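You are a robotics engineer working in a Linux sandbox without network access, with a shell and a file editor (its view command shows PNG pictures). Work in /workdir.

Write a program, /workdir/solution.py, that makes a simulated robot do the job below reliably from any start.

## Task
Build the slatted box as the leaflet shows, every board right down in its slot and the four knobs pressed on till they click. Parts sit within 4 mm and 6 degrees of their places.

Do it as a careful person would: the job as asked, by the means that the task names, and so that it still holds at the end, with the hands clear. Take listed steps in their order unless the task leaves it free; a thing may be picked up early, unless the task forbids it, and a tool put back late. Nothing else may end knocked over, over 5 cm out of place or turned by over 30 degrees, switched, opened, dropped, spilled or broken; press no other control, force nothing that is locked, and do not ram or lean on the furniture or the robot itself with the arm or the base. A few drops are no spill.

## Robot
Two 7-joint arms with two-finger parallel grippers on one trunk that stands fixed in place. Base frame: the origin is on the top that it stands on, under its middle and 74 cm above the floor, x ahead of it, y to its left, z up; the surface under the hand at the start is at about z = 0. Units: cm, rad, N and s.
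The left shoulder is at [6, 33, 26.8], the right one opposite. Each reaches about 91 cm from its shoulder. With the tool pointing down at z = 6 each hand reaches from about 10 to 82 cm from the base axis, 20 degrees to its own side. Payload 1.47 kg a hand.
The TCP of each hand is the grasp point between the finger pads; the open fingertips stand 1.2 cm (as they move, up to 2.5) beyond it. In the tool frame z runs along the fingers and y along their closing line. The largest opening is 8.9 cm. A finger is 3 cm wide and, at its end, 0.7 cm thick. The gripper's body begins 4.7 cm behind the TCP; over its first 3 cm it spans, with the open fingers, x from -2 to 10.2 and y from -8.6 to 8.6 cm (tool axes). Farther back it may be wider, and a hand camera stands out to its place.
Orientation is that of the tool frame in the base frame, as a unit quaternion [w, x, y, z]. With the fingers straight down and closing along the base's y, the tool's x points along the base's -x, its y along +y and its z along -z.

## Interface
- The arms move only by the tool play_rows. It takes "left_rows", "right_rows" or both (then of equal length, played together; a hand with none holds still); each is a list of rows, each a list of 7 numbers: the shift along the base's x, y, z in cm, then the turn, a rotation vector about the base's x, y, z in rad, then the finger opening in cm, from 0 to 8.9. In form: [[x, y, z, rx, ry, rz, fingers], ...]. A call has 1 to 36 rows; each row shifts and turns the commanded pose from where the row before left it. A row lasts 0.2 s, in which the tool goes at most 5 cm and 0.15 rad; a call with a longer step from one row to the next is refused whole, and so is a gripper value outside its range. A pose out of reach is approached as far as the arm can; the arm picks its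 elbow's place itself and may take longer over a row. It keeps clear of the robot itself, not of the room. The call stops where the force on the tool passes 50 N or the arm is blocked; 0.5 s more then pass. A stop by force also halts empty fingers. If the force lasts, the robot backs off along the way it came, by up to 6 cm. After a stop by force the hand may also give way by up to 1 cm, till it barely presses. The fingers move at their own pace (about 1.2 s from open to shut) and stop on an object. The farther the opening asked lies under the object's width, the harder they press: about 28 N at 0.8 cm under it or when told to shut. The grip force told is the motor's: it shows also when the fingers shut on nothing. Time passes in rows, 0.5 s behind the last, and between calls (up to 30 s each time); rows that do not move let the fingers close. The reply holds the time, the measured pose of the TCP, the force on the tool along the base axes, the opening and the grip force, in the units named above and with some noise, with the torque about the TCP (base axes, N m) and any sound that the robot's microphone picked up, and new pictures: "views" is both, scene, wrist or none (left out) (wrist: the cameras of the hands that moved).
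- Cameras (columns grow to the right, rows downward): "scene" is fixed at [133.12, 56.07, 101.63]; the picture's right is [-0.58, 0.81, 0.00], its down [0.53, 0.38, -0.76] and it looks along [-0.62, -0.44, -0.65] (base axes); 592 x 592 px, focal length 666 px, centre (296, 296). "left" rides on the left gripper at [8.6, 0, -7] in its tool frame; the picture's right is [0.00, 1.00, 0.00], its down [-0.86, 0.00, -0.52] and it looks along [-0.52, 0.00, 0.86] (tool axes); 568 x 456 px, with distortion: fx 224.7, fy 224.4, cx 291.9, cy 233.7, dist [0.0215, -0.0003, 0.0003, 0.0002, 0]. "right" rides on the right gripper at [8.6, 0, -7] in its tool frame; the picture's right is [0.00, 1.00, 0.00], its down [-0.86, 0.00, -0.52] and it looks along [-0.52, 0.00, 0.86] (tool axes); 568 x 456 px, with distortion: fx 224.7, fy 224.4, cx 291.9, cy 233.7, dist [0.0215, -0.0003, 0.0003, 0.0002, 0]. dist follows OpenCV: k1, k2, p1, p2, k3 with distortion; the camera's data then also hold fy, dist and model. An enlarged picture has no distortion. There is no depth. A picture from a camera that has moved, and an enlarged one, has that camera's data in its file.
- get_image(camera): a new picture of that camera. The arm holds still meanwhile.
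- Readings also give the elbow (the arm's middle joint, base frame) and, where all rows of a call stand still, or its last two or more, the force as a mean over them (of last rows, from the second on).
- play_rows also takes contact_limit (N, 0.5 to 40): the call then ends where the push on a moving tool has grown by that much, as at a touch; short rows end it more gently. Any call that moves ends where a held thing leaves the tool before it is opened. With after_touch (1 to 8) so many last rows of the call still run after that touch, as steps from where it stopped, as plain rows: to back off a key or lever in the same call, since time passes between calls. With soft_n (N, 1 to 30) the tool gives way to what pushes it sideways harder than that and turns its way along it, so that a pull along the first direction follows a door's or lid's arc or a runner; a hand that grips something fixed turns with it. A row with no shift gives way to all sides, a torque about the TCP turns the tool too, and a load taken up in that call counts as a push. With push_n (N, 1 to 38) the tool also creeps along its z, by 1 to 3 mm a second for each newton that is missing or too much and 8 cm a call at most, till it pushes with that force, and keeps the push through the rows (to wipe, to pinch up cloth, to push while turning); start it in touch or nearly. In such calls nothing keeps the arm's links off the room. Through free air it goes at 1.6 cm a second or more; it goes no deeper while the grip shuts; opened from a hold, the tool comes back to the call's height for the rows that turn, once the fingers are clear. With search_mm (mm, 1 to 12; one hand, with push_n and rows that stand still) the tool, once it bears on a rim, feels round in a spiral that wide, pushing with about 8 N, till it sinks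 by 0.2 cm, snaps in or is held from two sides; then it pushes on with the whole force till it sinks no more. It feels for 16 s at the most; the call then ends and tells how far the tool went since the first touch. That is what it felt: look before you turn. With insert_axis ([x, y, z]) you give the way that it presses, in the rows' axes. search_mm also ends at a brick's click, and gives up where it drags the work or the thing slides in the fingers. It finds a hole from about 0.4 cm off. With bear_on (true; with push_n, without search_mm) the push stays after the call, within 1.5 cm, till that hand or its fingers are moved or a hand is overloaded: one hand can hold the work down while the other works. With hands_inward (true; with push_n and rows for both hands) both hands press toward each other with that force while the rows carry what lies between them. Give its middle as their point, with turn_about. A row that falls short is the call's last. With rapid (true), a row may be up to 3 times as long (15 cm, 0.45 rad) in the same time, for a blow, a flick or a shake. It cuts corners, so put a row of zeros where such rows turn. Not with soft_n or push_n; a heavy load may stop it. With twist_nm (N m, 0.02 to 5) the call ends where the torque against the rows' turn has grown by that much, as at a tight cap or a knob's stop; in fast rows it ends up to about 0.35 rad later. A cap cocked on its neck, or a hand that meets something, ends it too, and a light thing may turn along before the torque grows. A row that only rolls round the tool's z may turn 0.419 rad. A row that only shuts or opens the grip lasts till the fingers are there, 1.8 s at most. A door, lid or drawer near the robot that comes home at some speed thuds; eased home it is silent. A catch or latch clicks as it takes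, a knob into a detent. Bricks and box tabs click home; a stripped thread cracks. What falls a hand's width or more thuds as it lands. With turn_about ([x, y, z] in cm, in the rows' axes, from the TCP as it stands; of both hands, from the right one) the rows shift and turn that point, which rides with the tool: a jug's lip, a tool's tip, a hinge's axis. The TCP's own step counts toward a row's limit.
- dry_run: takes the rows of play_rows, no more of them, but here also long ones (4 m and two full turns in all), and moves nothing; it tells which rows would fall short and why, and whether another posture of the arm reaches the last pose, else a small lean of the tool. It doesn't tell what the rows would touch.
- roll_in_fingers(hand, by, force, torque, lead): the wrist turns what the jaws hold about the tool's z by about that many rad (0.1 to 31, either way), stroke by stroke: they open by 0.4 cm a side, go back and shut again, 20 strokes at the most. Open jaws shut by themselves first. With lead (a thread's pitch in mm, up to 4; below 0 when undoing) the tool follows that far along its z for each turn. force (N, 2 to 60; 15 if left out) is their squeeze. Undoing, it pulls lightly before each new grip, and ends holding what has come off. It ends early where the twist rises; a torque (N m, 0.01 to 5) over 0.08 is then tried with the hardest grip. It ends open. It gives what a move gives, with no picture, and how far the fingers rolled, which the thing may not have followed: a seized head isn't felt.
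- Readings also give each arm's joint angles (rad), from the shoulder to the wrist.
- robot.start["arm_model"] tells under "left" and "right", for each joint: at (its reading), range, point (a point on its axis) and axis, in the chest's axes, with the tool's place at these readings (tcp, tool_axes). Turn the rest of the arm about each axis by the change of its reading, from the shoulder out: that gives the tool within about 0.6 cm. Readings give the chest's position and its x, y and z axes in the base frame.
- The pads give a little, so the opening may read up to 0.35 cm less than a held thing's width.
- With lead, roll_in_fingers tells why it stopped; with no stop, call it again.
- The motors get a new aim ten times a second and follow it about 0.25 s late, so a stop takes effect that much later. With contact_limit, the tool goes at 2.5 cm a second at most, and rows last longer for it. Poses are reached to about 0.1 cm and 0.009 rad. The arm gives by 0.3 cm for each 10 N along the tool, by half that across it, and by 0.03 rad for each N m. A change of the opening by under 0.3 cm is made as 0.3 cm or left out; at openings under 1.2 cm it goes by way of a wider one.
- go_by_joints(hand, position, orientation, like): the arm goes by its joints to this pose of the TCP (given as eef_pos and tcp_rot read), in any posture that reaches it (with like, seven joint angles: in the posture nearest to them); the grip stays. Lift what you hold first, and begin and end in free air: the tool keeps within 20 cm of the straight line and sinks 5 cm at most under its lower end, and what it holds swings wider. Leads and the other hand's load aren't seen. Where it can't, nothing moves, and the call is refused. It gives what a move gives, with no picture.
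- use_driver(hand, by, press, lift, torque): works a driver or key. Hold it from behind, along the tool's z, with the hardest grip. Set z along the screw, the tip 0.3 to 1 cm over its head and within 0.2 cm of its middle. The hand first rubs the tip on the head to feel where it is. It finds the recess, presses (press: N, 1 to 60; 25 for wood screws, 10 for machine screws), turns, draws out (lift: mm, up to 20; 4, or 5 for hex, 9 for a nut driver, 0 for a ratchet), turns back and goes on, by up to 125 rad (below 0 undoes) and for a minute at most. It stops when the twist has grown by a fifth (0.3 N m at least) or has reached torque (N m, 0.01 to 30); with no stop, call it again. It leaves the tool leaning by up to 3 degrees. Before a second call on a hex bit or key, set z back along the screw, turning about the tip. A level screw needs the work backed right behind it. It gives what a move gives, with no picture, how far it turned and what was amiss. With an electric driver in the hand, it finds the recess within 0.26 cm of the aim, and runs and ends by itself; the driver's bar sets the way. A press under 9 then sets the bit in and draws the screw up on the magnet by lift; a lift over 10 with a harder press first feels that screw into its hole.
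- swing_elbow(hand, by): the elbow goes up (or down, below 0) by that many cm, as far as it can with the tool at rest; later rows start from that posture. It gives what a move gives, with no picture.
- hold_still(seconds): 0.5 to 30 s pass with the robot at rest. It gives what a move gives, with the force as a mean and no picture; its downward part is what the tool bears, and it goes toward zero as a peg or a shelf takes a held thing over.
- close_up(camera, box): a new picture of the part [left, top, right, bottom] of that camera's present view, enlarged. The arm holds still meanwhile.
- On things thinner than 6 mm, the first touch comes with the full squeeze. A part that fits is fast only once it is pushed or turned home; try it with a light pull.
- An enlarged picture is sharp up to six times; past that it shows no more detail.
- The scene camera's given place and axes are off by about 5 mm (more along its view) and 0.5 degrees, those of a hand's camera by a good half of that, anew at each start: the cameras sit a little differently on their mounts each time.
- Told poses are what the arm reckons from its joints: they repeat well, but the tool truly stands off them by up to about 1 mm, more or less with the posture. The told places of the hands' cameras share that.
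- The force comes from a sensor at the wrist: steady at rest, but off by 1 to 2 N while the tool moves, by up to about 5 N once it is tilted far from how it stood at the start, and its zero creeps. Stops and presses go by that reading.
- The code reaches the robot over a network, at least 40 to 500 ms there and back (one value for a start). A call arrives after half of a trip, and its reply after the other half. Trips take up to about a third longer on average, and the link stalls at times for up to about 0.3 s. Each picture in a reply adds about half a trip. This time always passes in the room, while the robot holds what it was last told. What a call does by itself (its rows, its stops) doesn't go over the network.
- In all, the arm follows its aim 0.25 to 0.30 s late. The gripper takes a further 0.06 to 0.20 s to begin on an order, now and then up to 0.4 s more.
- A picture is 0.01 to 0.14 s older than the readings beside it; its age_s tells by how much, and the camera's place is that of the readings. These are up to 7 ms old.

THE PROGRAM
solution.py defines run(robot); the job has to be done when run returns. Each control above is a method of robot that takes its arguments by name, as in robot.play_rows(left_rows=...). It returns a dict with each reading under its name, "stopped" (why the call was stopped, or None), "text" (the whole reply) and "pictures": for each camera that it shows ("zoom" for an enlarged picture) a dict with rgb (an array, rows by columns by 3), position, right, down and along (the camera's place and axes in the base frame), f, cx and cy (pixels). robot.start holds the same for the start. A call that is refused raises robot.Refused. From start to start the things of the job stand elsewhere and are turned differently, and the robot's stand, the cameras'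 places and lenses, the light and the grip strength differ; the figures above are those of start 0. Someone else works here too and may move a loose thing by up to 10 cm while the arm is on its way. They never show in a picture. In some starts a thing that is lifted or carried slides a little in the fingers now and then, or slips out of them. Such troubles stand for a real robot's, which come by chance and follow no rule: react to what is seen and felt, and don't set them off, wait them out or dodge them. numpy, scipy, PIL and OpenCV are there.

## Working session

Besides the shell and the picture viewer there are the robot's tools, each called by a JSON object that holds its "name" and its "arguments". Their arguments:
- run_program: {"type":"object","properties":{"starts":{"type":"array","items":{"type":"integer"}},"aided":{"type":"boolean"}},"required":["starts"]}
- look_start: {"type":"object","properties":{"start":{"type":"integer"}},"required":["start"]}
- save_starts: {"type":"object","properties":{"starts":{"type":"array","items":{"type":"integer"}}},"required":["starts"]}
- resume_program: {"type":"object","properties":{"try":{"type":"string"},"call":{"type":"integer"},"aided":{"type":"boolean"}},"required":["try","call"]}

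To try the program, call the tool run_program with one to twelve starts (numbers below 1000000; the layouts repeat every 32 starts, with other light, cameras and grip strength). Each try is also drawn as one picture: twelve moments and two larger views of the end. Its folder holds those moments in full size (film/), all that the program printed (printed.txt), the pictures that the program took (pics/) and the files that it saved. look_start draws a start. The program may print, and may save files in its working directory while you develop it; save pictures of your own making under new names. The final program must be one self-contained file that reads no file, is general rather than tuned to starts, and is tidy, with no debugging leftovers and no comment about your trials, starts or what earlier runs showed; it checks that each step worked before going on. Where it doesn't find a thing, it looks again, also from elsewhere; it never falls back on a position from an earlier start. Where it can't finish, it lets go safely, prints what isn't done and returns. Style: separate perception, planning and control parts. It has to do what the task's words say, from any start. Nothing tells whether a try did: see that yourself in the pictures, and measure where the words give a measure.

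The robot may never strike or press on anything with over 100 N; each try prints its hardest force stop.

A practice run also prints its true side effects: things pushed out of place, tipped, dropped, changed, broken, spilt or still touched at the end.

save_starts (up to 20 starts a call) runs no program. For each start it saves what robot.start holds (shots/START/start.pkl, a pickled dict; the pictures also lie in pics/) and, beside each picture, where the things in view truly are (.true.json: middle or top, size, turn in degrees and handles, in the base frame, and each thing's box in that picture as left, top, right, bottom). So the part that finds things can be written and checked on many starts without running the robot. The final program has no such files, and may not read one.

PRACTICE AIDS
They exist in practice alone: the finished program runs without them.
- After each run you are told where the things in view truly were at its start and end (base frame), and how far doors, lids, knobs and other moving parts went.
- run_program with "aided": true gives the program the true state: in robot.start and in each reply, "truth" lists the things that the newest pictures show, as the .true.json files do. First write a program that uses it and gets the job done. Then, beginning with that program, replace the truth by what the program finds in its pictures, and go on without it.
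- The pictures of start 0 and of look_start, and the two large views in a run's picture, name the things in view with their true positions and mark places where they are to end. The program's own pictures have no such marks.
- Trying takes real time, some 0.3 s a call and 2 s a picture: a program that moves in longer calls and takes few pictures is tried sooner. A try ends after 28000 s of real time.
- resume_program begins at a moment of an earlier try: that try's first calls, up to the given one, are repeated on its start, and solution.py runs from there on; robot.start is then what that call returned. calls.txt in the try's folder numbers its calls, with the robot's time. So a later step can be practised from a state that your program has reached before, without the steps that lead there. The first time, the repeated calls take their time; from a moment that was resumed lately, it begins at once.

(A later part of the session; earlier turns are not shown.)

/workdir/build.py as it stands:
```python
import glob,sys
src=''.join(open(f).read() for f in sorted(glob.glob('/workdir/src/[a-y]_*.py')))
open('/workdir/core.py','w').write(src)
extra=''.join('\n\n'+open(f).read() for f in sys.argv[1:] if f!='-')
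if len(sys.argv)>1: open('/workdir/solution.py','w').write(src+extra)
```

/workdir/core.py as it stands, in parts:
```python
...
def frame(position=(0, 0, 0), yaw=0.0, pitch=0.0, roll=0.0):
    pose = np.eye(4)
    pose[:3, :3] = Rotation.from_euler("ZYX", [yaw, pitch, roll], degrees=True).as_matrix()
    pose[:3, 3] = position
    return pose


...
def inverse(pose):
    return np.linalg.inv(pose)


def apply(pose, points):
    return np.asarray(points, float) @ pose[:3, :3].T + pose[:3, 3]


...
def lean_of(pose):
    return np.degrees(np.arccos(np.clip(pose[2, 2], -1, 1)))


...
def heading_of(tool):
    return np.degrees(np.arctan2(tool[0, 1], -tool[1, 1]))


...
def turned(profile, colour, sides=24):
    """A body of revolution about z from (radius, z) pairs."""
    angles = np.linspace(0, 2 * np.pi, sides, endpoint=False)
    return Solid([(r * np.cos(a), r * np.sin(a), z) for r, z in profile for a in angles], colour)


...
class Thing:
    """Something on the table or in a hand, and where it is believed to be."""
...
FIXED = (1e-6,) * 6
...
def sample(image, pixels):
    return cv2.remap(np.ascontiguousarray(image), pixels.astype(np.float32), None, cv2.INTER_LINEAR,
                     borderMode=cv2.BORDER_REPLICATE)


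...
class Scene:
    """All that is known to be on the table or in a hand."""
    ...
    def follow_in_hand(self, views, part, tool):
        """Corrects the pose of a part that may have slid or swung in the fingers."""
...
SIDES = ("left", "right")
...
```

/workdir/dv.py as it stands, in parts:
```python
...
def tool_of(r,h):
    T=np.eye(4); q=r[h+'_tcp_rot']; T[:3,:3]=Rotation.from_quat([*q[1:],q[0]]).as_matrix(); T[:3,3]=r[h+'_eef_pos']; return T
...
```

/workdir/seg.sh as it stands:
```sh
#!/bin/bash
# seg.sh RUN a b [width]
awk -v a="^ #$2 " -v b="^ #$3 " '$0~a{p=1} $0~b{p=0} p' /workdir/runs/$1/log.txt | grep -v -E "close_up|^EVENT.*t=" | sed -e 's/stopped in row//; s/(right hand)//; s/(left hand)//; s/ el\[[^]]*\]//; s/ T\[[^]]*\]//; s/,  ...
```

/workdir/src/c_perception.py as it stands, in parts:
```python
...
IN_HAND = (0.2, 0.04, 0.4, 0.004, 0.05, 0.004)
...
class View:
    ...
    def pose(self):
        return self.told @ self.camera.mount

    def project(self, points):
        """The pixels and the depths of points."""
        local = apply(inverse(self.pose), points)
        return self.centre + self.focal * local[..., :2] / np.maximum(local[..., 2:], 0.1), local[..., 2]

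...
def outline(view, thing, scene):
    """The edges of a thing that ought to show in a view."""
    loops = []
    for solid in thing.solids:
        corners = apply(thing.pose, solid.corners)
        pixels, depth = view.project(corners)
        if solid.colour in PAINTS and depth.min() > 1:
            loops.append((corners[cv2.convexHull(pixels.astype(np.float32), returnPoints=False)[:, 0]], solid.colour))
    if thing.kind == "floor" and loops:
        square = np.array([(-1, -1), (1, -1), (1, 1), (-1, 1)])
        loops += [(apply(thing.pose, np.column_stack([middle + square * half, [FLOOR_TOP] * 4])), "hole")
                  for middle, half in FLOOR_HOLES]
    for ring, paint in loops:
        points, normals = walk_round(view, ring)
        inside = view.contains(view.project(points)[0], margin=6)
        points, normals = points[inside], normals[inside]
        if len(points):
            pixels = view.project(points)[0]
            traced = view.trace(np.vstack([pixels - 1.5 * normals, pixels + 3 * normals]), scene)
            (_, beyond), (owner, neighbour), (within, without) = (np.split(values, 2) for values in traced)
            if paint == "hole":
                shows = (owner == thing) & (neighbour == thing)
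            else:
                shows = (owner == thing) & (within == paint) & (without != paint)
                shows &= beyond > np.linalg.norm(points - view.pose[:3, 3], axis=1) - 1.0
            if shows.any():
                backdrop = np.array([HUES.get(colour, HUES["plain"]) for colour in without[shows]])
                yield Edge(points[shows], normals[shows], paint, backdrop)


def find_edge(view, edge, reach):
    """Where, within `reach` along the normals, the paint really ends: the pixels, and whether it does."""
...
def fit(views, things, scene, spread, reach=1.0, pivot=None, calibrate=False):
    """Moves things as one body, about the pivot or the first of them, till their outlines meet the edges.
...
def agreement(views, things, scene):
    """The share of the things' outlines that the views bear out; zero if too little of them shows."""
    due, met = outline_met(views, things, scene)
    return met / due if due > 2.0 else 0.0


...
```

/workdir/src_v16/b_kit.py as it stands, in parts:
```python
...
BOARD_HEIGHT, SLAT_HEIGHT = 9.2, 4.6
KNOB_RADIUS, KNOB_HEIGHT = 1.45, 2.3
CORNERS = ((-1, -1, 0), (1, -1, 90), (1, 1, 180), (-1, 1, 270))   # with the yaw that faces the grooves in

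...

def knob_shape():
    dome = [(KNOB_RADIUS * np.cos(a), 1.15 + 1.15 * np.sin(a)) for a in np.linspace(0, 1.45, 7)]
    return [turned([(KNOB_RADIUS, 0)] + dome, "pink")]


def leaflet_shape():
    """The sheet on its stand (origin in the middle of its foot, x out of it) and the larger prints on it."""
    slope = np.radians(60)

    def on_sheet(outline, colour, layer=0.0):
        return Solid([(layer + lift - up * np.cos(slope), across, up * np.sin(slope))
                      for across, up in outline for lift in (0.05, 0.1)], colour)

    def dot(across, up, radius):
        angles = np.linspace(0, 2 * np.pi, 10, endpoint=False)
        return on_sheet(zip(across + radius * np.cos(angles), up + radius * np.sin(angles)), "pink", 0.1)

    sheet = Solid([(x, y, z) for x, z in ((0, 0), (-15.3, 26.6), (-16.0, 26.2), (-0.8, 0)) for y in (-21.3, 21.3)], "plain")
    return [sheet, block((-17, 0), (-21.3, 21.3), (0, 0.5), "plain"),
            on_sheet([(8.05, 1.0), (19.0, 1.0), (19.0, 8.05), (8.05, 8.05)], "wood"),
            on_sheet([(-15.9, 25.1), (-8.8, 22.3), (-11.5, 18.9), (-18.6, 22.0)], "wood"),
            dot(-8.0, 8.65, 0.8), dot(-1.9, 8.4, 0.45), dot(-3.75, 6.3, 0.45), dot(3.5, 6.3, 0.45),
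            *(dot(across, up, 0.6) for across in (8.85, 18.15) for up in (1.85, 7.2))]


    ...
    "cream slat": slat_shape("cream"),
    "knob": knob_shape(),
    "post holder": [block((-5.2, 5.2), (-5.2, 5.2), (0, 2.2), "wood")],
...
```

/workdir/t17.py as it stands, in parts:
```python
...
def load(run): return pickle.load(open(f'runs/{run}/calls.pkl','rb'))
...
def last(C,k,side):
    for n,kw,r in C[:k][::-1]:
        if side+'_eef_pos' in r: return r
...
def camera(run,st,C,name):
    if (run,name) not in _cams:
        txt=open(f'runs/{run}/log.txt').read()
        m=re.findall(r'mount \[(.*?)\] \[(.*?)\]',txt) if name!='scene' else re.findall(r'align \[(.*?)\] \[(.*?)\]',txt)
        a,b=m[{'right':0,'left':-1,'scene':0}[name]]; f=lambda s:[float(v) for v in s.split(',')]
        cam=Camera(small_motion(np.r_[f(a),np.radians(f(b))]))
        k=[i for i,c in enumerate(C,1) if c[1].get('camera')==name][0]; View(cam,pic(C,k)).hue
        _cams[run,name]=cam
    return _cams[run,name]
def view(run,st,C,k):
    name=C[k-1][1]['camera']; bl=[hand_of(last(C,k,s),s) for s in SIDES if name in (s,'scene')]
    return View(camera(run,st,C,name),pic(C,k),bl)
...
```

View /workdir/pics/a.png

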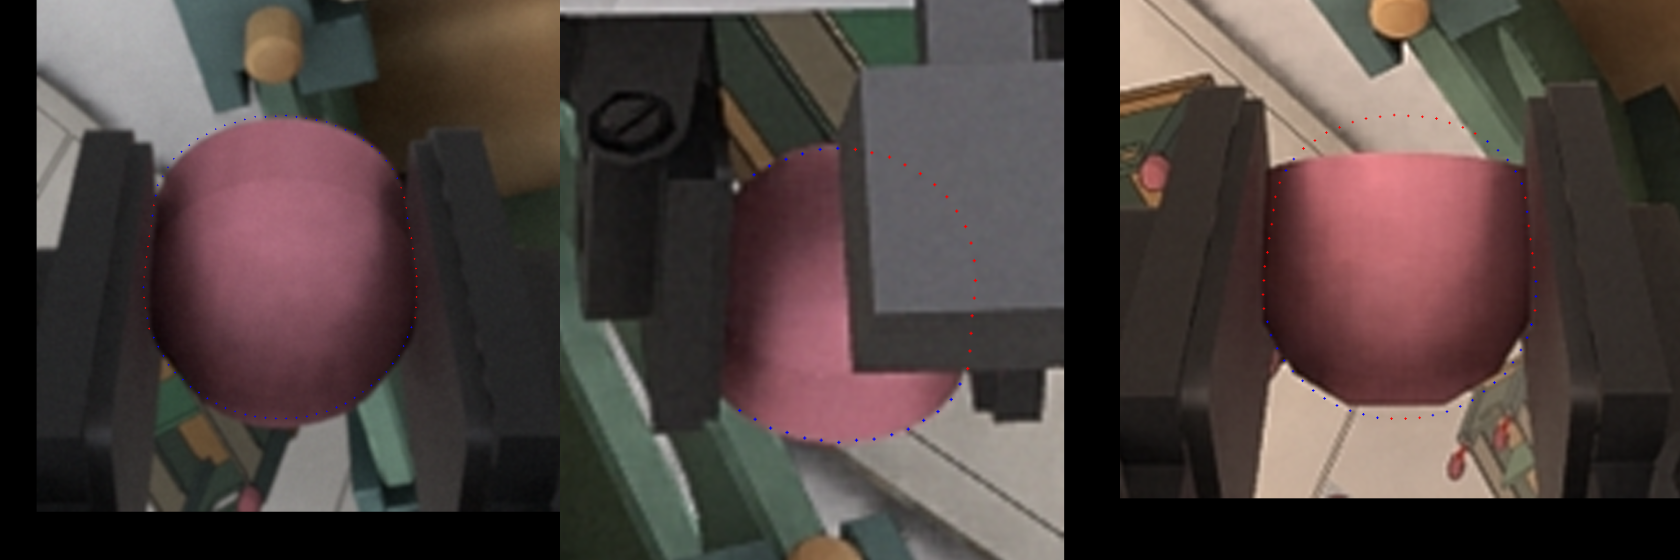

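```bash
cd /workdir && python - <<'E'
s=open('src/c_perception.py').read()
a='''                shows = (owner == thing) & (within == paint) & (without != paint)
'''
assert a in s
s=s.replace(a,'''                shows = (owner == thing) & (within == paint) & (without != paint) & (without != "hand")
''')
open('src/c_perception.py','w').write(s)
E
python build.py; cat > t18.py <<'E'
from t17 import *
from scipy.optimize import minimize
data=[]
for run,k,p,pitch in (('017_start48',298,(41.42,10.9,15.37),0),('017_start41',336,(42.2,3.7,16.6),1),('017_start41',339,(39.7,-22.6,16.6),1),('017_start41',323,(42.52,4.04,15.3),0)):
    st,C=load(run); v=view(run,st,C,k); T=tool_of(last(C,k,'right'),'right')
    P=frame(p,heading_of(T))
    if pitch: P=frame(p,heading_of(T),39)@frame((0,0,-1.2))
    t=Thing('knob',P)
    if pitch:
        best=[]
        for sg in (39,-39):
            t.pose=frame(p,heading_of(T),sg)@frame((0,0,-1.2)); fit([v],[t],[t],IN_HAND,1,pivot=T); best.append((agreement([v],[t],[t]),t.pose))
        t.pose=max(best,key=lambda b:b[0])[1]
    data.append((v,t,T,t.pose.copy()))
print([q for q in st['truth'] if 'knob' in q['name']][0])
def cost(x,show=False):
    z1,r2,z2,r3,H=x; tot=0
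    for v,t,T,P in data:
        t.solids=[turned([(1.45,0),(1.45,z1),(r2,z2),(r3,H)],'pink',32)]; t.pose=P
        fit([v],[t],[t],(0.2,0.04,0.15,0.004,0.03,0.004),0.3,pivot=T); res=[]
        for e in outline(v,t,[t]):
            tg,ok=find_edge(v,e,0.25); px,d=v.project(e.points); res+=list((((tg-px)*e.normals).sum(1)*d/v.focal)[ok])
        tot+=np.mean(np.minimum(np.square(res),0.01))
        if show: print(len(res),np.sqrt(np.mean(np.square(res))).round(3),agreement([v],[t],[t]),apply(t.pose,(0,0,H/2)).round(2))
    return tot
for H in (2.3,2.4,2.5):
    r=minimize(lambda x:cost([*x,H]),[1.5,1.1,2.0,.55],method='Nelder-Mead',options=dict(maxfev=120,initial_simplex=np.array([1.5,1.1,2.0,.55])+np.vstack([np.zeros(4),.12*np.eye(4)]))); print(H,r.x.round(2),r.fun); cost([*r.x,H],True)
E
python t18.py; ./seg.sh 017_start44 31 38; ./seg.sh 017_start42 201 206;  ./seg.sh 017_start49 174 178; grep -m3 PLAN runs/017_start44/log.txt
```

```text
{'name': 'post knob', 'centre': [37.6, -43.6, 1.2], 'size': [2.9, 2.9, 2.3], 'yaw': 86.0, 'tilt': 0, 'foot_top_z': [0.0, 2.3]}
2.3 [1.43 1.04 1.99 0.49] 0.0010769046283613604
57 0.026 0.9813701144358644 [41.43 10.88 16.56]
39 0.01 1.0 [42.24  3.77 16.64]
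131 0.007 1.0 [ 39.73 -22.59  16.69]
43 0.03 1.0 [42.47  4.01 16.52]
2.4 [1.42 1.04 2.06 0.38] 0.0030997983465702508
58 0.028 0.9816946024723939 [41.41 10.86 16.55]
39 0.034 1.0 [42.21  3.73 16.61]
134 0.035 1.0 [ 39.67 -22.61  16.67]
42 0.018 1.0 [42.45  3.99 16.5 ]
2.5 [ 1.36  1.04  2.02 -0.  ] 0.0030811663310072743
57 0.013 1.0 [41.42 10.87 16.64]
39 0.057 0.9225585851496075 [42.2   3.73 16.71]
135 0.056 0.9253669398875748 [ 39.67 -22.61  16.77]
43 0.017 1.0 [42.46  4.01 16.59]
 #31 l 12x[0.0,0.0,-5.5] g4.2 {'cl': 6} -> [42.56,51.4,10.42] F[-0.2,-0.2,0.4] op 4.17/0 
 #32 l 1x[0.0,0.0,0.0] g0.0  -> [42.55,51.4,10.41] F[-0.5,-0.1,0.5] op 2.59/23 
 #33 l 12x[0.0,0.0,14.08] g0.0  -> [42.51,51.38,24.53] F[-0.1,-0.5,0.0] op 2.59/22 
 #34 l 11x[13.01,-27.64,-0.0] g0.0  -> [55.52,23.73,24.55] F[0.0,-0.1,-0.2] op 2.59/23 
 #35 l 11x[13.02,-27.63,-0.02] g0.0  -> [68.52,-3.82,24.51] F[-0.4,0.0,-0.4] op 2.59/23 
   fit floor(1) mv [-0.05,0.01,-0.03] rot [0.03,-0.01,0.03] met 64/64=1.00 at [57.09,0.89,-0.03] 7.4 ERR [0.0,0.09,-0.03] yaw 0.4 tilt 0/0.0
   align [-0.55,0.46,-1.42] [0.15,0.47,-0.59] 0.99
   fit post(1) in hand mv [-0.24,-0.02,0.17] rot [-0.03,0.49,-0.01] met 44/51=0.87 at [68.43,-3.84,14.86] 97.4 ERR [-0.01,0.12,-0.18] yaw 0.4 tilt 0/0.5 [[31.0,28.0],[20.0,16.0]]
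EVENT #37 put ['','post',''] -> False
 #201 r 15x[0.0,0.0,18.48] g0.0  -> [56.0,-26.94,24.57] F[0.0,-0.2,-0.9] op 0.68/28 
 #202 r 13x[0.21,35.9,-0.05] g0.0  -> [56.19,8.98,24.56] F[-0.3,-0.3,-1.0] op 0.68/28 
 #203 r 1x[0.0,0.0,0.0] g0.0 {'hand': 'right','by': 30} -> [56.2,8.95,24.58] F[-0.2,-0.2,-0.7] op 0.68/28 right hand out of reach,approached as far as the arm can: row 1
   fit floor(8) mv [0.17,-0.14,0.02] rot [-0.31,0.01,-0.43] met 204/216=0.94 at [55.31,0.88,0.02] 134.8 ERR [0.12,-0.13,0.02] yaw -0.2 tilt 0/0.3
   align [-0.09,-0.55,-1.22] [0.41,0.44,0.46] 0.94
   fit green slat(1) in hand mv [-0.07,0.05,0.25] rot [-0.07,6.13,0.24] met 62/64=0.98 at [59.65,5.64,18.39] 135.1 ERR [0.04,-0.05,-0.03] yaw 0.1 tilt 6/5.7 [[23.0,23.0],[41.0,40.0]]
EVENT #205 put ['','green slat',''] -> False
 #174 r 15x[0.0,0.0,19.2] g0.0  -> [59.53,-40.07,24.47] F[-0.3,-0.8,-0.4] op 0.68/28 
 #175 r 13x[5.16,35.52,0.03] g0.0  -> [64.68,-4.54,24.45] F[-0.4,-0.8,0.3] op 0.68/28 
   fit floor(8) mv [-0.05,0.22,0.02] rot [0.0,-0.06,0.04] met 182/191=0.96 at [57.73,-3.41,0.02] -72.0 ERR [0.02,0.03,0.02] yaw -0.0 tilt 0/0.1
   align [-0.46,0.05,-0.25] [0.27,0.09,-0.0] 0.96
   fit green slat(1) in hand mv [-0.01,0.01,-0.07] rot [-0.1,-0.19,0.12] met 35/39=0.91 at [63.7,-1.47,19.78] -72.6 ERR [-0.02,0.01,0.08] yaw -0.6 tilt 0/0.1 [[26.0,24.0],[12.0,11.0]]
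EVENT #177 put ['','green slat',''] -> False
PLAN left post [42.4, 51.5, 1.0] -> [68.5, -3.9, 0.6] tilt 20 grasp [0.0, 0.0, 9.4] cost 3.7
PLAN left post [42.5, 51.4, 1.0] -> [68.5, -3.9, 0.6] tilt 20 grasp [0.0, 0.0, 9.4] cost 3.7
PLAN left post [42.5, 51.4, 1.0] -> [68.5, -3.9, 0.6] tilt 20 grasp [0.0, 0.0, 9.4] cost 3.7
```

```bash
cd /workdir && cat > aim.py <<'E'
import re,sys,glob,numpy as np
def R(y): y=np.radians(y); return np.array([[np.cos(y),-np.sin(y),0],[np.sin(y),np.cos(y),0],[0,0,1]])
D={}
for d in sorted(glob.glob(f'runs/{sys.argv[1]}_*')):
    fl=pt=None; L=open(d+'/log.txt').read().split('\n')
    for i,l in enumerate(L):
        m=re.match(r'\s+fit (.*?)\(\d+\)( in hand)?.*=(\S+) at \[.*?\] (\S+) ERR\(own axes\) \[(.*?)\] yaw (\S+) tilt (\d+)/(\S+)(.*)',l)
        if m:
            e=R(float(m[4]))@np.array([float(v) for v in m[5].split(',')])
            if m[1]=='floor': fl=e
            elif m[2]: pt=(m[1],e,float(m[4]),float(m[3]),abs(int(m[7])-float(m[8])),m[9])
        if "'contact_limit': 7" in l and pt:
            fail=any('insert' in x for x in L[i:i+4]); D.setdefault(pt[0],[]).append((*(R(pt[2]).T@(pt[1]-fl)),pt[4],pt[3],fail,d[-7:]+l[:5])); pt=None
for k,v in D.items():
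    A=np.array([x[:5] for x in v]); print('%-11s n=%d mean %s sd %s max %s agree min %.2f med %.2f'%(k,len(v),A[:,:4].mean(0).round(2),A[:,:4].std(0).round(2),np.abs(A[:,:4]).max(0).round(2),A[:,4].min(),np.median(A[:,4])),[(x[-1],np.round(x[:5],2).tolist()) for x in v if x[5]][:4])
E
python aim.py 017; python aim.py 016 | cut -c1-130; ./seg.sh 017_start0 119 132;  ./seg.sh 017_start42 57 70
```

```text
post        n=59 mean [-0.02  0.   -0.    0.31] sd [0.06 0.07 0.07 0.21] max [0.17 0.18 0.22 0.8 ] agree min 0.83 med 0.97 [('_start0 #124', [0.01, -0.01, -0.04, 0.2, 0.95]), ('start42 #63 ', [0.03, -0.09, 0.08, 0.3, 0.98])]
divider     n=12 mean [0.01 0.01 0.03 0.26] sd [0.05 0.04 0.04 0.12] max [0.11 0.08 0.11 0.4 ] agree min 0.98 med 0.99 []
end board   n=25 mean [0.02 0.   0.02 0.26] sd [0.06 0.05 0.04 0.16] max [0.16 0.09 0.12 0.8 ] agree min 0.80 med 0.96 []
green slat  n=27 mean [ 0.07 -0.   -0.37  5.56] sd [ 0.24  0.06  1.06 14.73] max [ 0.78  0.14  3.43 49.5 ] agree min 0.19 med 0.94 []
cream slat  n=25 mean [ 0.06  0.01 -0.23  4.11] sd [ 0.17  0.07  0.86 12.78] max [ 0.7   0.14  3.39 49.6 ] agree min 0.28 med 0.87 []
knob        n=55 mean [ 4.700e-01  1.000e-02 -2.000e-02  1.673e+01] sd [ 0.65  0.06  0.22 22.98] max [ 1.76  0.2   1.02 60.6 ] agree min 0.34 med 0.83 [('start41 #326', [0.16, -0.03, 0.33, 9.1, 0.84]), ('start41 #332', [0.88, -0.04, 0.15, 13.0, 0.85]), ('start41 #366', [1.32, -0.01, -0.16, 49.9, 0.51]), ('start48 #301', [0.19, 0.15, 0.28, 9.4, 0.82])]
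post        n=41 mean [-0.01 -0.01  0.02  0.55] sd [0.07 0.09 0.15 0.49] max [0.18 0.36 0.79 3.1 ] agree min 0.84 med 0.97 [('_sta
divider     n=13 mean [ 0.18  0.02 -0.16  3.12] sd [0.18 0.05 0.27 3.23] max [0.55 0.13 0.86 8.8 ] agree min 0.91 med 0.99 [('_sta
end board   n=14 mean [0.03 0.01 0.04 0.44] sd [0.06 0.06 0.04 0.31] max [0.13 0.09 0.1  1.3 ] agree min 0.87 med 0.96 []
green slat  n=13 mean [0.02 0.02 0.02 0.86] sd [0.07 0.06 0.11 0.41] max [0.16 0.14 0.21 1.6 ] agree min 0.84 med 0.92 []
cream slat  n=14 mean [ 0.05 -0.07  0.96  6.08] sd [0.41 0.24 1.47 9.29] max [ 1.15  0.91  3.97 34.5 ] agree min 0.12 med 0.81 [('
knob        n=20 mean [0.01 0.   0.06 0.33] sd [0.07 0.05 0.05 0.2 ] max [0.14 0.11 0.15 0.7 ] agree min 0.72 med 0.85 []
   align [-0.0,-0.31,-1.33] [0.33,-0.31,0.39] 1.0
   fit post(1) in hand mv [0.06,-0.04,-0.13] rot [0.08,0.13,0.01] met 52/55=0.94 at [69.95,-19.97,15.14] 90.0 ERR [0.02,-0.0,-0.01] yaw -0.0 tilt 1/0.5 [[25.0,24.0],[30.0,28.0]]
 #120 r 8x[0.11,-0.02,-10.82] g0.0  -> [70.2,-20.13,13.55] F[-0.4,-0.8,0.1] op 2.60/28 
   fit floor(2) mv [-0.02,0.04,0.02] rot [-0.0,-0.08,0.04] met 100/101=0.99 at [59.47,-13.81,0.02] 179.9 ERR [0.02,0.01,0.02] yaw -0.1 tilt 0/0.1
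   align [0.07,-0.29,-1.4] [0.34,-0.35,0.34] 1.0
   fit post(1) in hand mv [-0.02,0.02,0.05] rot [-0.06,0.1,0.03] met 54/57=0.95 at [70.22,-20.1,4.23] 89.9 ERR [-0.0,0.01,-0.02] yaw -0.1 tilt 0/0.2 [[27.0,25.0],[29.0,28.0]]
 #123 r 4x[0.0,0.02,-1.74] g0.0  -> [70.18,-20.02,11.81] F[0.1,-0.6,0.2] op 2.60/28 
 #124 r 17x[0.0,0.0,-3.4] g0.0 {'cl': 7} -> [70.24,-20.06,10.99] F[-0.7,-0.8,0.9] op 2.60/28  8 : TOUCH
 #125 r 13x[0.0,0.0,-2.6] g0.0 {'cl': 11} -> [70.26,-20.08,10.88] F[-0.4,-0.5,-0.1] op 2.60/28  6 : TOUCH
EVENT #125 insert ['','post',''] -> False
 #126 r 9x[0.0,0.0,13.62] g0.0  -> [70.19,-20.07,24.62] F[-0.1,-0.6,0.1] op 2.60/28 
   fit floor(2) mv [0.02,-0.01,0.01] rot [0.03,-0.06,0.02] met 124/124=1.00 at [59.45,-13.8,0.01] 179.9 ERR [0.05,0.0,0.01] yaw -0.1 tilt 0/0.1
   align [0.12,-0.27,-1.34] [0.34,-0.36,0.39] 1.0
   fit post(1) in hand mv [-0.03,-0.0,0.05] rot [0.12,-0.07,-0.01] met 53/57=0.94 at [70.17,-20.08,15.24] 89.9 ERR [-0.07,0.03,-0.01] yaw -0.1 tilt 0/0.1 [[26.0,25.0],[30.0,28.0]]
 #129 r 8x[-0.06,0.06,-10.87] g0.0  -> [70.16,-20.0,13.71] F[0.0,-0.7,0.2] op 2.60/28 
   fit floor(2) mv [-0.03,0.01,0.02] rot [0.02,-0.08,0.01] met 101/102=0.99 at [59.48,-13.81,0.02] 179.9 ERR [0.02,0.01,0.02] yaw -0.1 tilt 0/0.1
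   align [0.09,-0.25,-1.35] [0.35,-0.36,0.35] 1.0
   fit post(1) in hand mv [0.01,-0.01,-0.05] rot [-0.01,-0.01,0.02] met 52/56=0.94 at [70.17,-19.98,4.39] 90.0 ERR [-0.09,0.05,-0.06] yaw 0.0 tilt 0/0.3 [[26.0,24.0],[30.0,28.0]]
   fit floor(2) mv [0.03,0.02,0.01] rot [0.04,0.07,0.07] met 84/86=0.98 at [55.26,0.64,0.01] 135.3 ERR [-0.01,0.07,0.01] yaw 0.3 tilt 0/0.1
   align [0.41,-0.29,-1.11] [0.6,0.17,0.04] 0.99
   fit post(1) in hand mv [0.16,0.03,-0.03] rot [0.17,-0.24,0.07] met 41/41=0.98 at [58.59,-11.42,15.15] 45.4 ERR [0.04,-0.07,0.1] yaw 0.4 tilt 0/0.1 [[25.0,24.0],[16.0,16.0]]
 #59 l 8x[-0.08,0.13,-10.85] g0.0  -> [58.44,-11.15,13.7] F[1.3,-1.5,-0.6] op 2.60/28 
   fit floor(2) mv [0.02,-0.05,-0.02] rot [-0.04,0.06,-0.07] met 60/63=0.96 at [55.29,0.7,-0.02] 135.3 ERR [0.01,0.01,-0.02] yaw 0.3 tilt 0/0.1
   align [0.34,-0.4,-1.07] [0.53,0.2,0.08] 0.99
   fit post(1) in hand mv [-0.13,0.02,0.14] rot [0.03,0.21,-0.0] met 36/37=0.98 at [58.5,-11.26,4.21] 45.4 ERR [0.02,-0.08,0.06] yaw 0.4 tilt 0/0.3 [[21.0,20.0],[16.0,16.0]]
 #62 l 4x[0.06,-0.0,-1.69] g0.0  -> [58.55,-11.11,11.96] F[1.5,-1.6,-1.0] op 2.60/28 
 #63 l 17x[0.0,0.0,-3.4] g0.0 {'cl': 7} -> [58.5,-11.13,9.48] F[0.9,-1.4,0.2] op 2.60/27  16 : TOUCH
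EVENT #63 insert ['','post',''] -> False
 #64 l 10x[0.0,0.0,15.02] g0.0  -> [58.5,-11.15,24.53] F[1.0,-1.5,-1.0] op 2.60/28 
   fit floor(2) mv [-0.04,0.07,-0.0] rot [0.04,0.07,0.08] met 82/86=0.95 at [55.26,0.62,-0.0] 135.3 ERR [-0.03,0.08,-0.0] yaw 0.3 tilt 0/0.1
   align [0.41,-0.28,-1.09] [0.61,0.17,0.04] 0.99
   fit post(1) in hand mv [0.32,0.01,-0.6] rot [-0.04,-0.0,-0.02] met 37/38=0.98 at [58.57,-11.31,15.71] 45.2 ERR [0.05,-0.06,0.06] yaw 0.2 tilt 0/0.1 [[23.0,22.0],[15.0,15.0]]
 #67 l 8x[-0.07,0.0,-11.38] g0.0  -> [58.43,-11.15,13.07] F[1.1,-1.7,-0.7] op 2.60/28 
   fit floor(2) mv [0.02,-0.03,0.01] rot [-0.04,0.04,-0.02] met 58/62=0.94 at [55.27,0.66,0.01] 135.3 ERR [-0.01,0.05,0.01] yaw 0.3 tilt 0/0.1
   align [0.38,-0.46,-1.04] [0.53,0.18,0.04] 0.99
   fit post(1) in hand mv [0.02,0.01,-0.08] rot [-0.09,-0.14,-0.04] met 36/37=0.97 at [58.46,-11.31,4.33] 45.2 ERR [0.05,-0.06,0.08] yaw 0.2 tilt 0/0.2 [[22.0,21.0],[15.0,15.0]]
```

```bash
cd /workdir && python - <<'E'
s=open('src/b_kit.py').read()
a=s.index('def knob_shape'); b=s.index('def leaflet_shape')
s=s[:a]+s[b:]
s=s.replace('"knob": knob_shape(),','"knob": [turned([(1.45, 0), (1.45, 1.45), (1.08, 2.0), (0.5, 2.3)], "pink")],').replace("KNOB_RADIUS, KNOB_HEIGHT = 1.45, 2.3\n","")
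open('src/b_kit.py','w').write(s)
E
grep -n "KNOB_RADIUS\|KNOB_HEIGHT" src/*.py; python build.py; for d in runs/017_*; do grep -E -B2 "slat\(1\) in hand" $d/log.txt | awk -v d=$(basename $d) '/close_up/{c=$1} /in hand/{if(prev~/align/ && match($0,/=0\.[0-7][0-9]/)) print d,c,$0} {prev=$0}' | sed 's/, /,/g; s/(own axes)//; s/moved.*met//' | cut -c1-170; done
cat > t19.py <<'E'
from t17 import *
import glob
rng=np.random.default_rng(0); out=[]
for d in sorted(glob.glob('runs/017_*'))[:12]:
    run=d[5:]; st,C=load(run)
    for k,(n,kw,r) in enumerate(C,1):
        if n=='close_up' and kw['camera'] in SIDES and k<len(C) and C[k][1].get('camera')=='scene':
            side=kw['camera']; R=last(C,k,side); T=tool_of(R,side)
            if not 2.7<R[side+'_opening']<3: continue
            q=min((q for q in r['truth'] if 'knob' in q['name']),key=lambda q:np.linalg.norm(q['centre']-T[:3,3]))
            t=Thing('knob',frame(np.array(q['centre'])-(0,0,1.15),heading_of(T))); t.pose=T@frame(rng.normal(size=3)*(0.1,0.02,0.1))@inverse(T)@t.pose
            S=Scene(); S.things=[t]; v=view(run,st,C,k); S.follow_in_hand([v],t,T)
            e=(apply(t.pose,(0,0,1.15))-q['centre'])@t.pose[:3,:3]; out.append([*e,lean_of(t.pose)-q['tilt'],agreement([v],[t],[t])])
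            if q['tilt']>2 or out[-1][-1]<.85 or abs(out[-1][3])>3: print(run,k,q['tilt'],np.round(out[-1],2))
out=np.array(out); print(len(out),out.mean(0).round(2),out.std(0).round(2))
E
python t19.py
```

```text
017_start0 #260    fit green slat(1) in hand  38/49=0.79 at [59.49,-7.36,13.74] -0.3 ERR [-0.11,0.04,0.04] yaw -0.3 tilt 0/0.1 [[23.0,21.0],[25.0,18.0]]
017_start2 #252    fit cream slat(1) in hand  53/66=0.79 at [52.3,-3.2,19.89] -44.9 ERR [0.08,-0.07,0.09] yaw 0.1 tilt 0/0.2 [[22.0,17.0],[44.0,36.0]]
017_start36 #180    fit green slat(1) in hand  31/40=0.78 at [62.33,-2.89,19.34] 86.8 ERR [-0.02,-0.03,0.04] yaw -0.2 tilt 0/0.8 [[18.0,17.0],[22.0,15.0]]
017_start36 #183    fit green slat(1) in hand  38/48=0.78 at [62.32,-3.15,13.77] 87.4 ERR [-0.06,-0.02,-0.03] yaw 0.4 tilt 0/0.3 [[21.0,18.0],[27.0,20.0]]
017_start38 #222    fit cream slat(1) in hand  26/44=0.58 at [63.42,-3.68,19.75] -75.5 ERR [0.12,-0.03,0.05] yaw 0.5 tilt 1/1.7 [[29.0,13.0],[15.0,13.0]]
017_start38 #225    fit cream slat(1) in hand  28/43=0.66 at [63.43,-3.69,13.55] -75.9 ERR [0.1,-0.02,0.14] yaw 0.1 tilt 2/2.2 [[28.0,16.0],[15.0,12.0]]
017_start39 #238    fit cream slat(1) in hand  35/47=0.76 at [53.16,-12.86,13.8] -27.6 ERR [0.23,-0.03,-0.01] yaw 0.4 tilt 0/1.9 [[31.0,21.0],[16.0,14.0]]
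017_start41 #238    fit cream slat(1) in hand  37/49=0.75 at [49.67,-11.05,20.08] -15.2 ERR [0.06,-0.03,0.18] yaw -0.2 tilt 0/0.5 [[23.0,14.0],[26.0,23.0]]
017_start45 #176    fit green slat(1) in hand  45/57=0.79 at [50.41,0.37,19.7] 3.9 ERR [0.0,-0.03,0.0] yaw -0.1 tilt 0/0.1 [[29.0,22.0],[28.0,24.0]]
017_start45 #179    fit green slat(1) in hand  41/53=0.77 at [50.49,0.49,13.72] 3.6 ERR [0.0,-0.01,0.02] yaw -0.4 tilt 0/0.2 [[28.0,23.0],[24.0,18.0]]
017_start45 #214    fit cream slat(1) in hand  42/59=0.71 at [50.64,0.46,19.94] 3.6 ERR [0.04,-0.04,0.04] yaw -0.4 tilt 0/0.1 [[28.0,19.0],[31.0,22.0]]
017_start41 329 9 [-0.05  0.03 -0.02 -8.83  0.92]
017_start41 336 39 [ 1.13  0.01 -0.3   9.15  0.84]
017_start41 339 39 [ 5.000e-02 -3.000e-02 -6.000e-02 -3.856e+01  5.500e-01]
017_start41 369 4 [-0.07  0.01 -0.03 -3.96  0.93]
017_start48 307 9 [-0.09 -0.   -0.07 -8.6   0.95]
57 [-0.01 -0.01 -0.   -0.8   0.98] [0.16 0.03 0.07 5.49 0.06]
```

```bash
cd /workdir && cat > t20.py <<'E'
from t17 import *
run='017_start39'; st,C=load(run); txt=open(f'runs/{run}/log.txt').read().split('\n'); ims=[]
for kind in ('divider','end board'):
    best=None
    for i,l in enumerate(txt):
        m=re.match(r'\s+fit '+kind+r'\(1\) in hand.* at \[(.*?)\] (\S+)',l)
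        if m:
            k=int([x for x in txt[:i] if 'close_up' in x][-1].split()[0][1:]); P=frame([float(v) for v in m[1].split(',')],float(m[2])); v=view(run,st,C,k)
            d=v.pose[:3,3]-P[:3,3]; f=d@P[:3,1]/np.linalg.norm(d)
            if best is None or abs(f)>abs(best[0]): best=(f,v,P,k)
    f,v,P,k=best; t=Thing(kind,P); v.camera=replace(v.camera); fit([v],[t],[t],FIXED,1.0,calibrate=True)
    xs,zs=np.meshgrid(np.arange(-7,7,0.02),np.arange(10,-1,-0.02)); px=v.project(apply(P,np.dstack([xs,0*xs+0.35*np.sign(f),zs])))[0]
    im=sample(v.rgb,px)[:,:,::-1].astype(np.uint8).copy()
    for g in range(0,700,50): im[::4,g]=255; im[min(g,549),::4]=255
    ims.append(im); print(k,f)
cv2.imwrite('pics/a.png',np.hstack(ims))
E
python t20.py
```

```text
113 0.7896821981256924
158 0.8276091537243847
```

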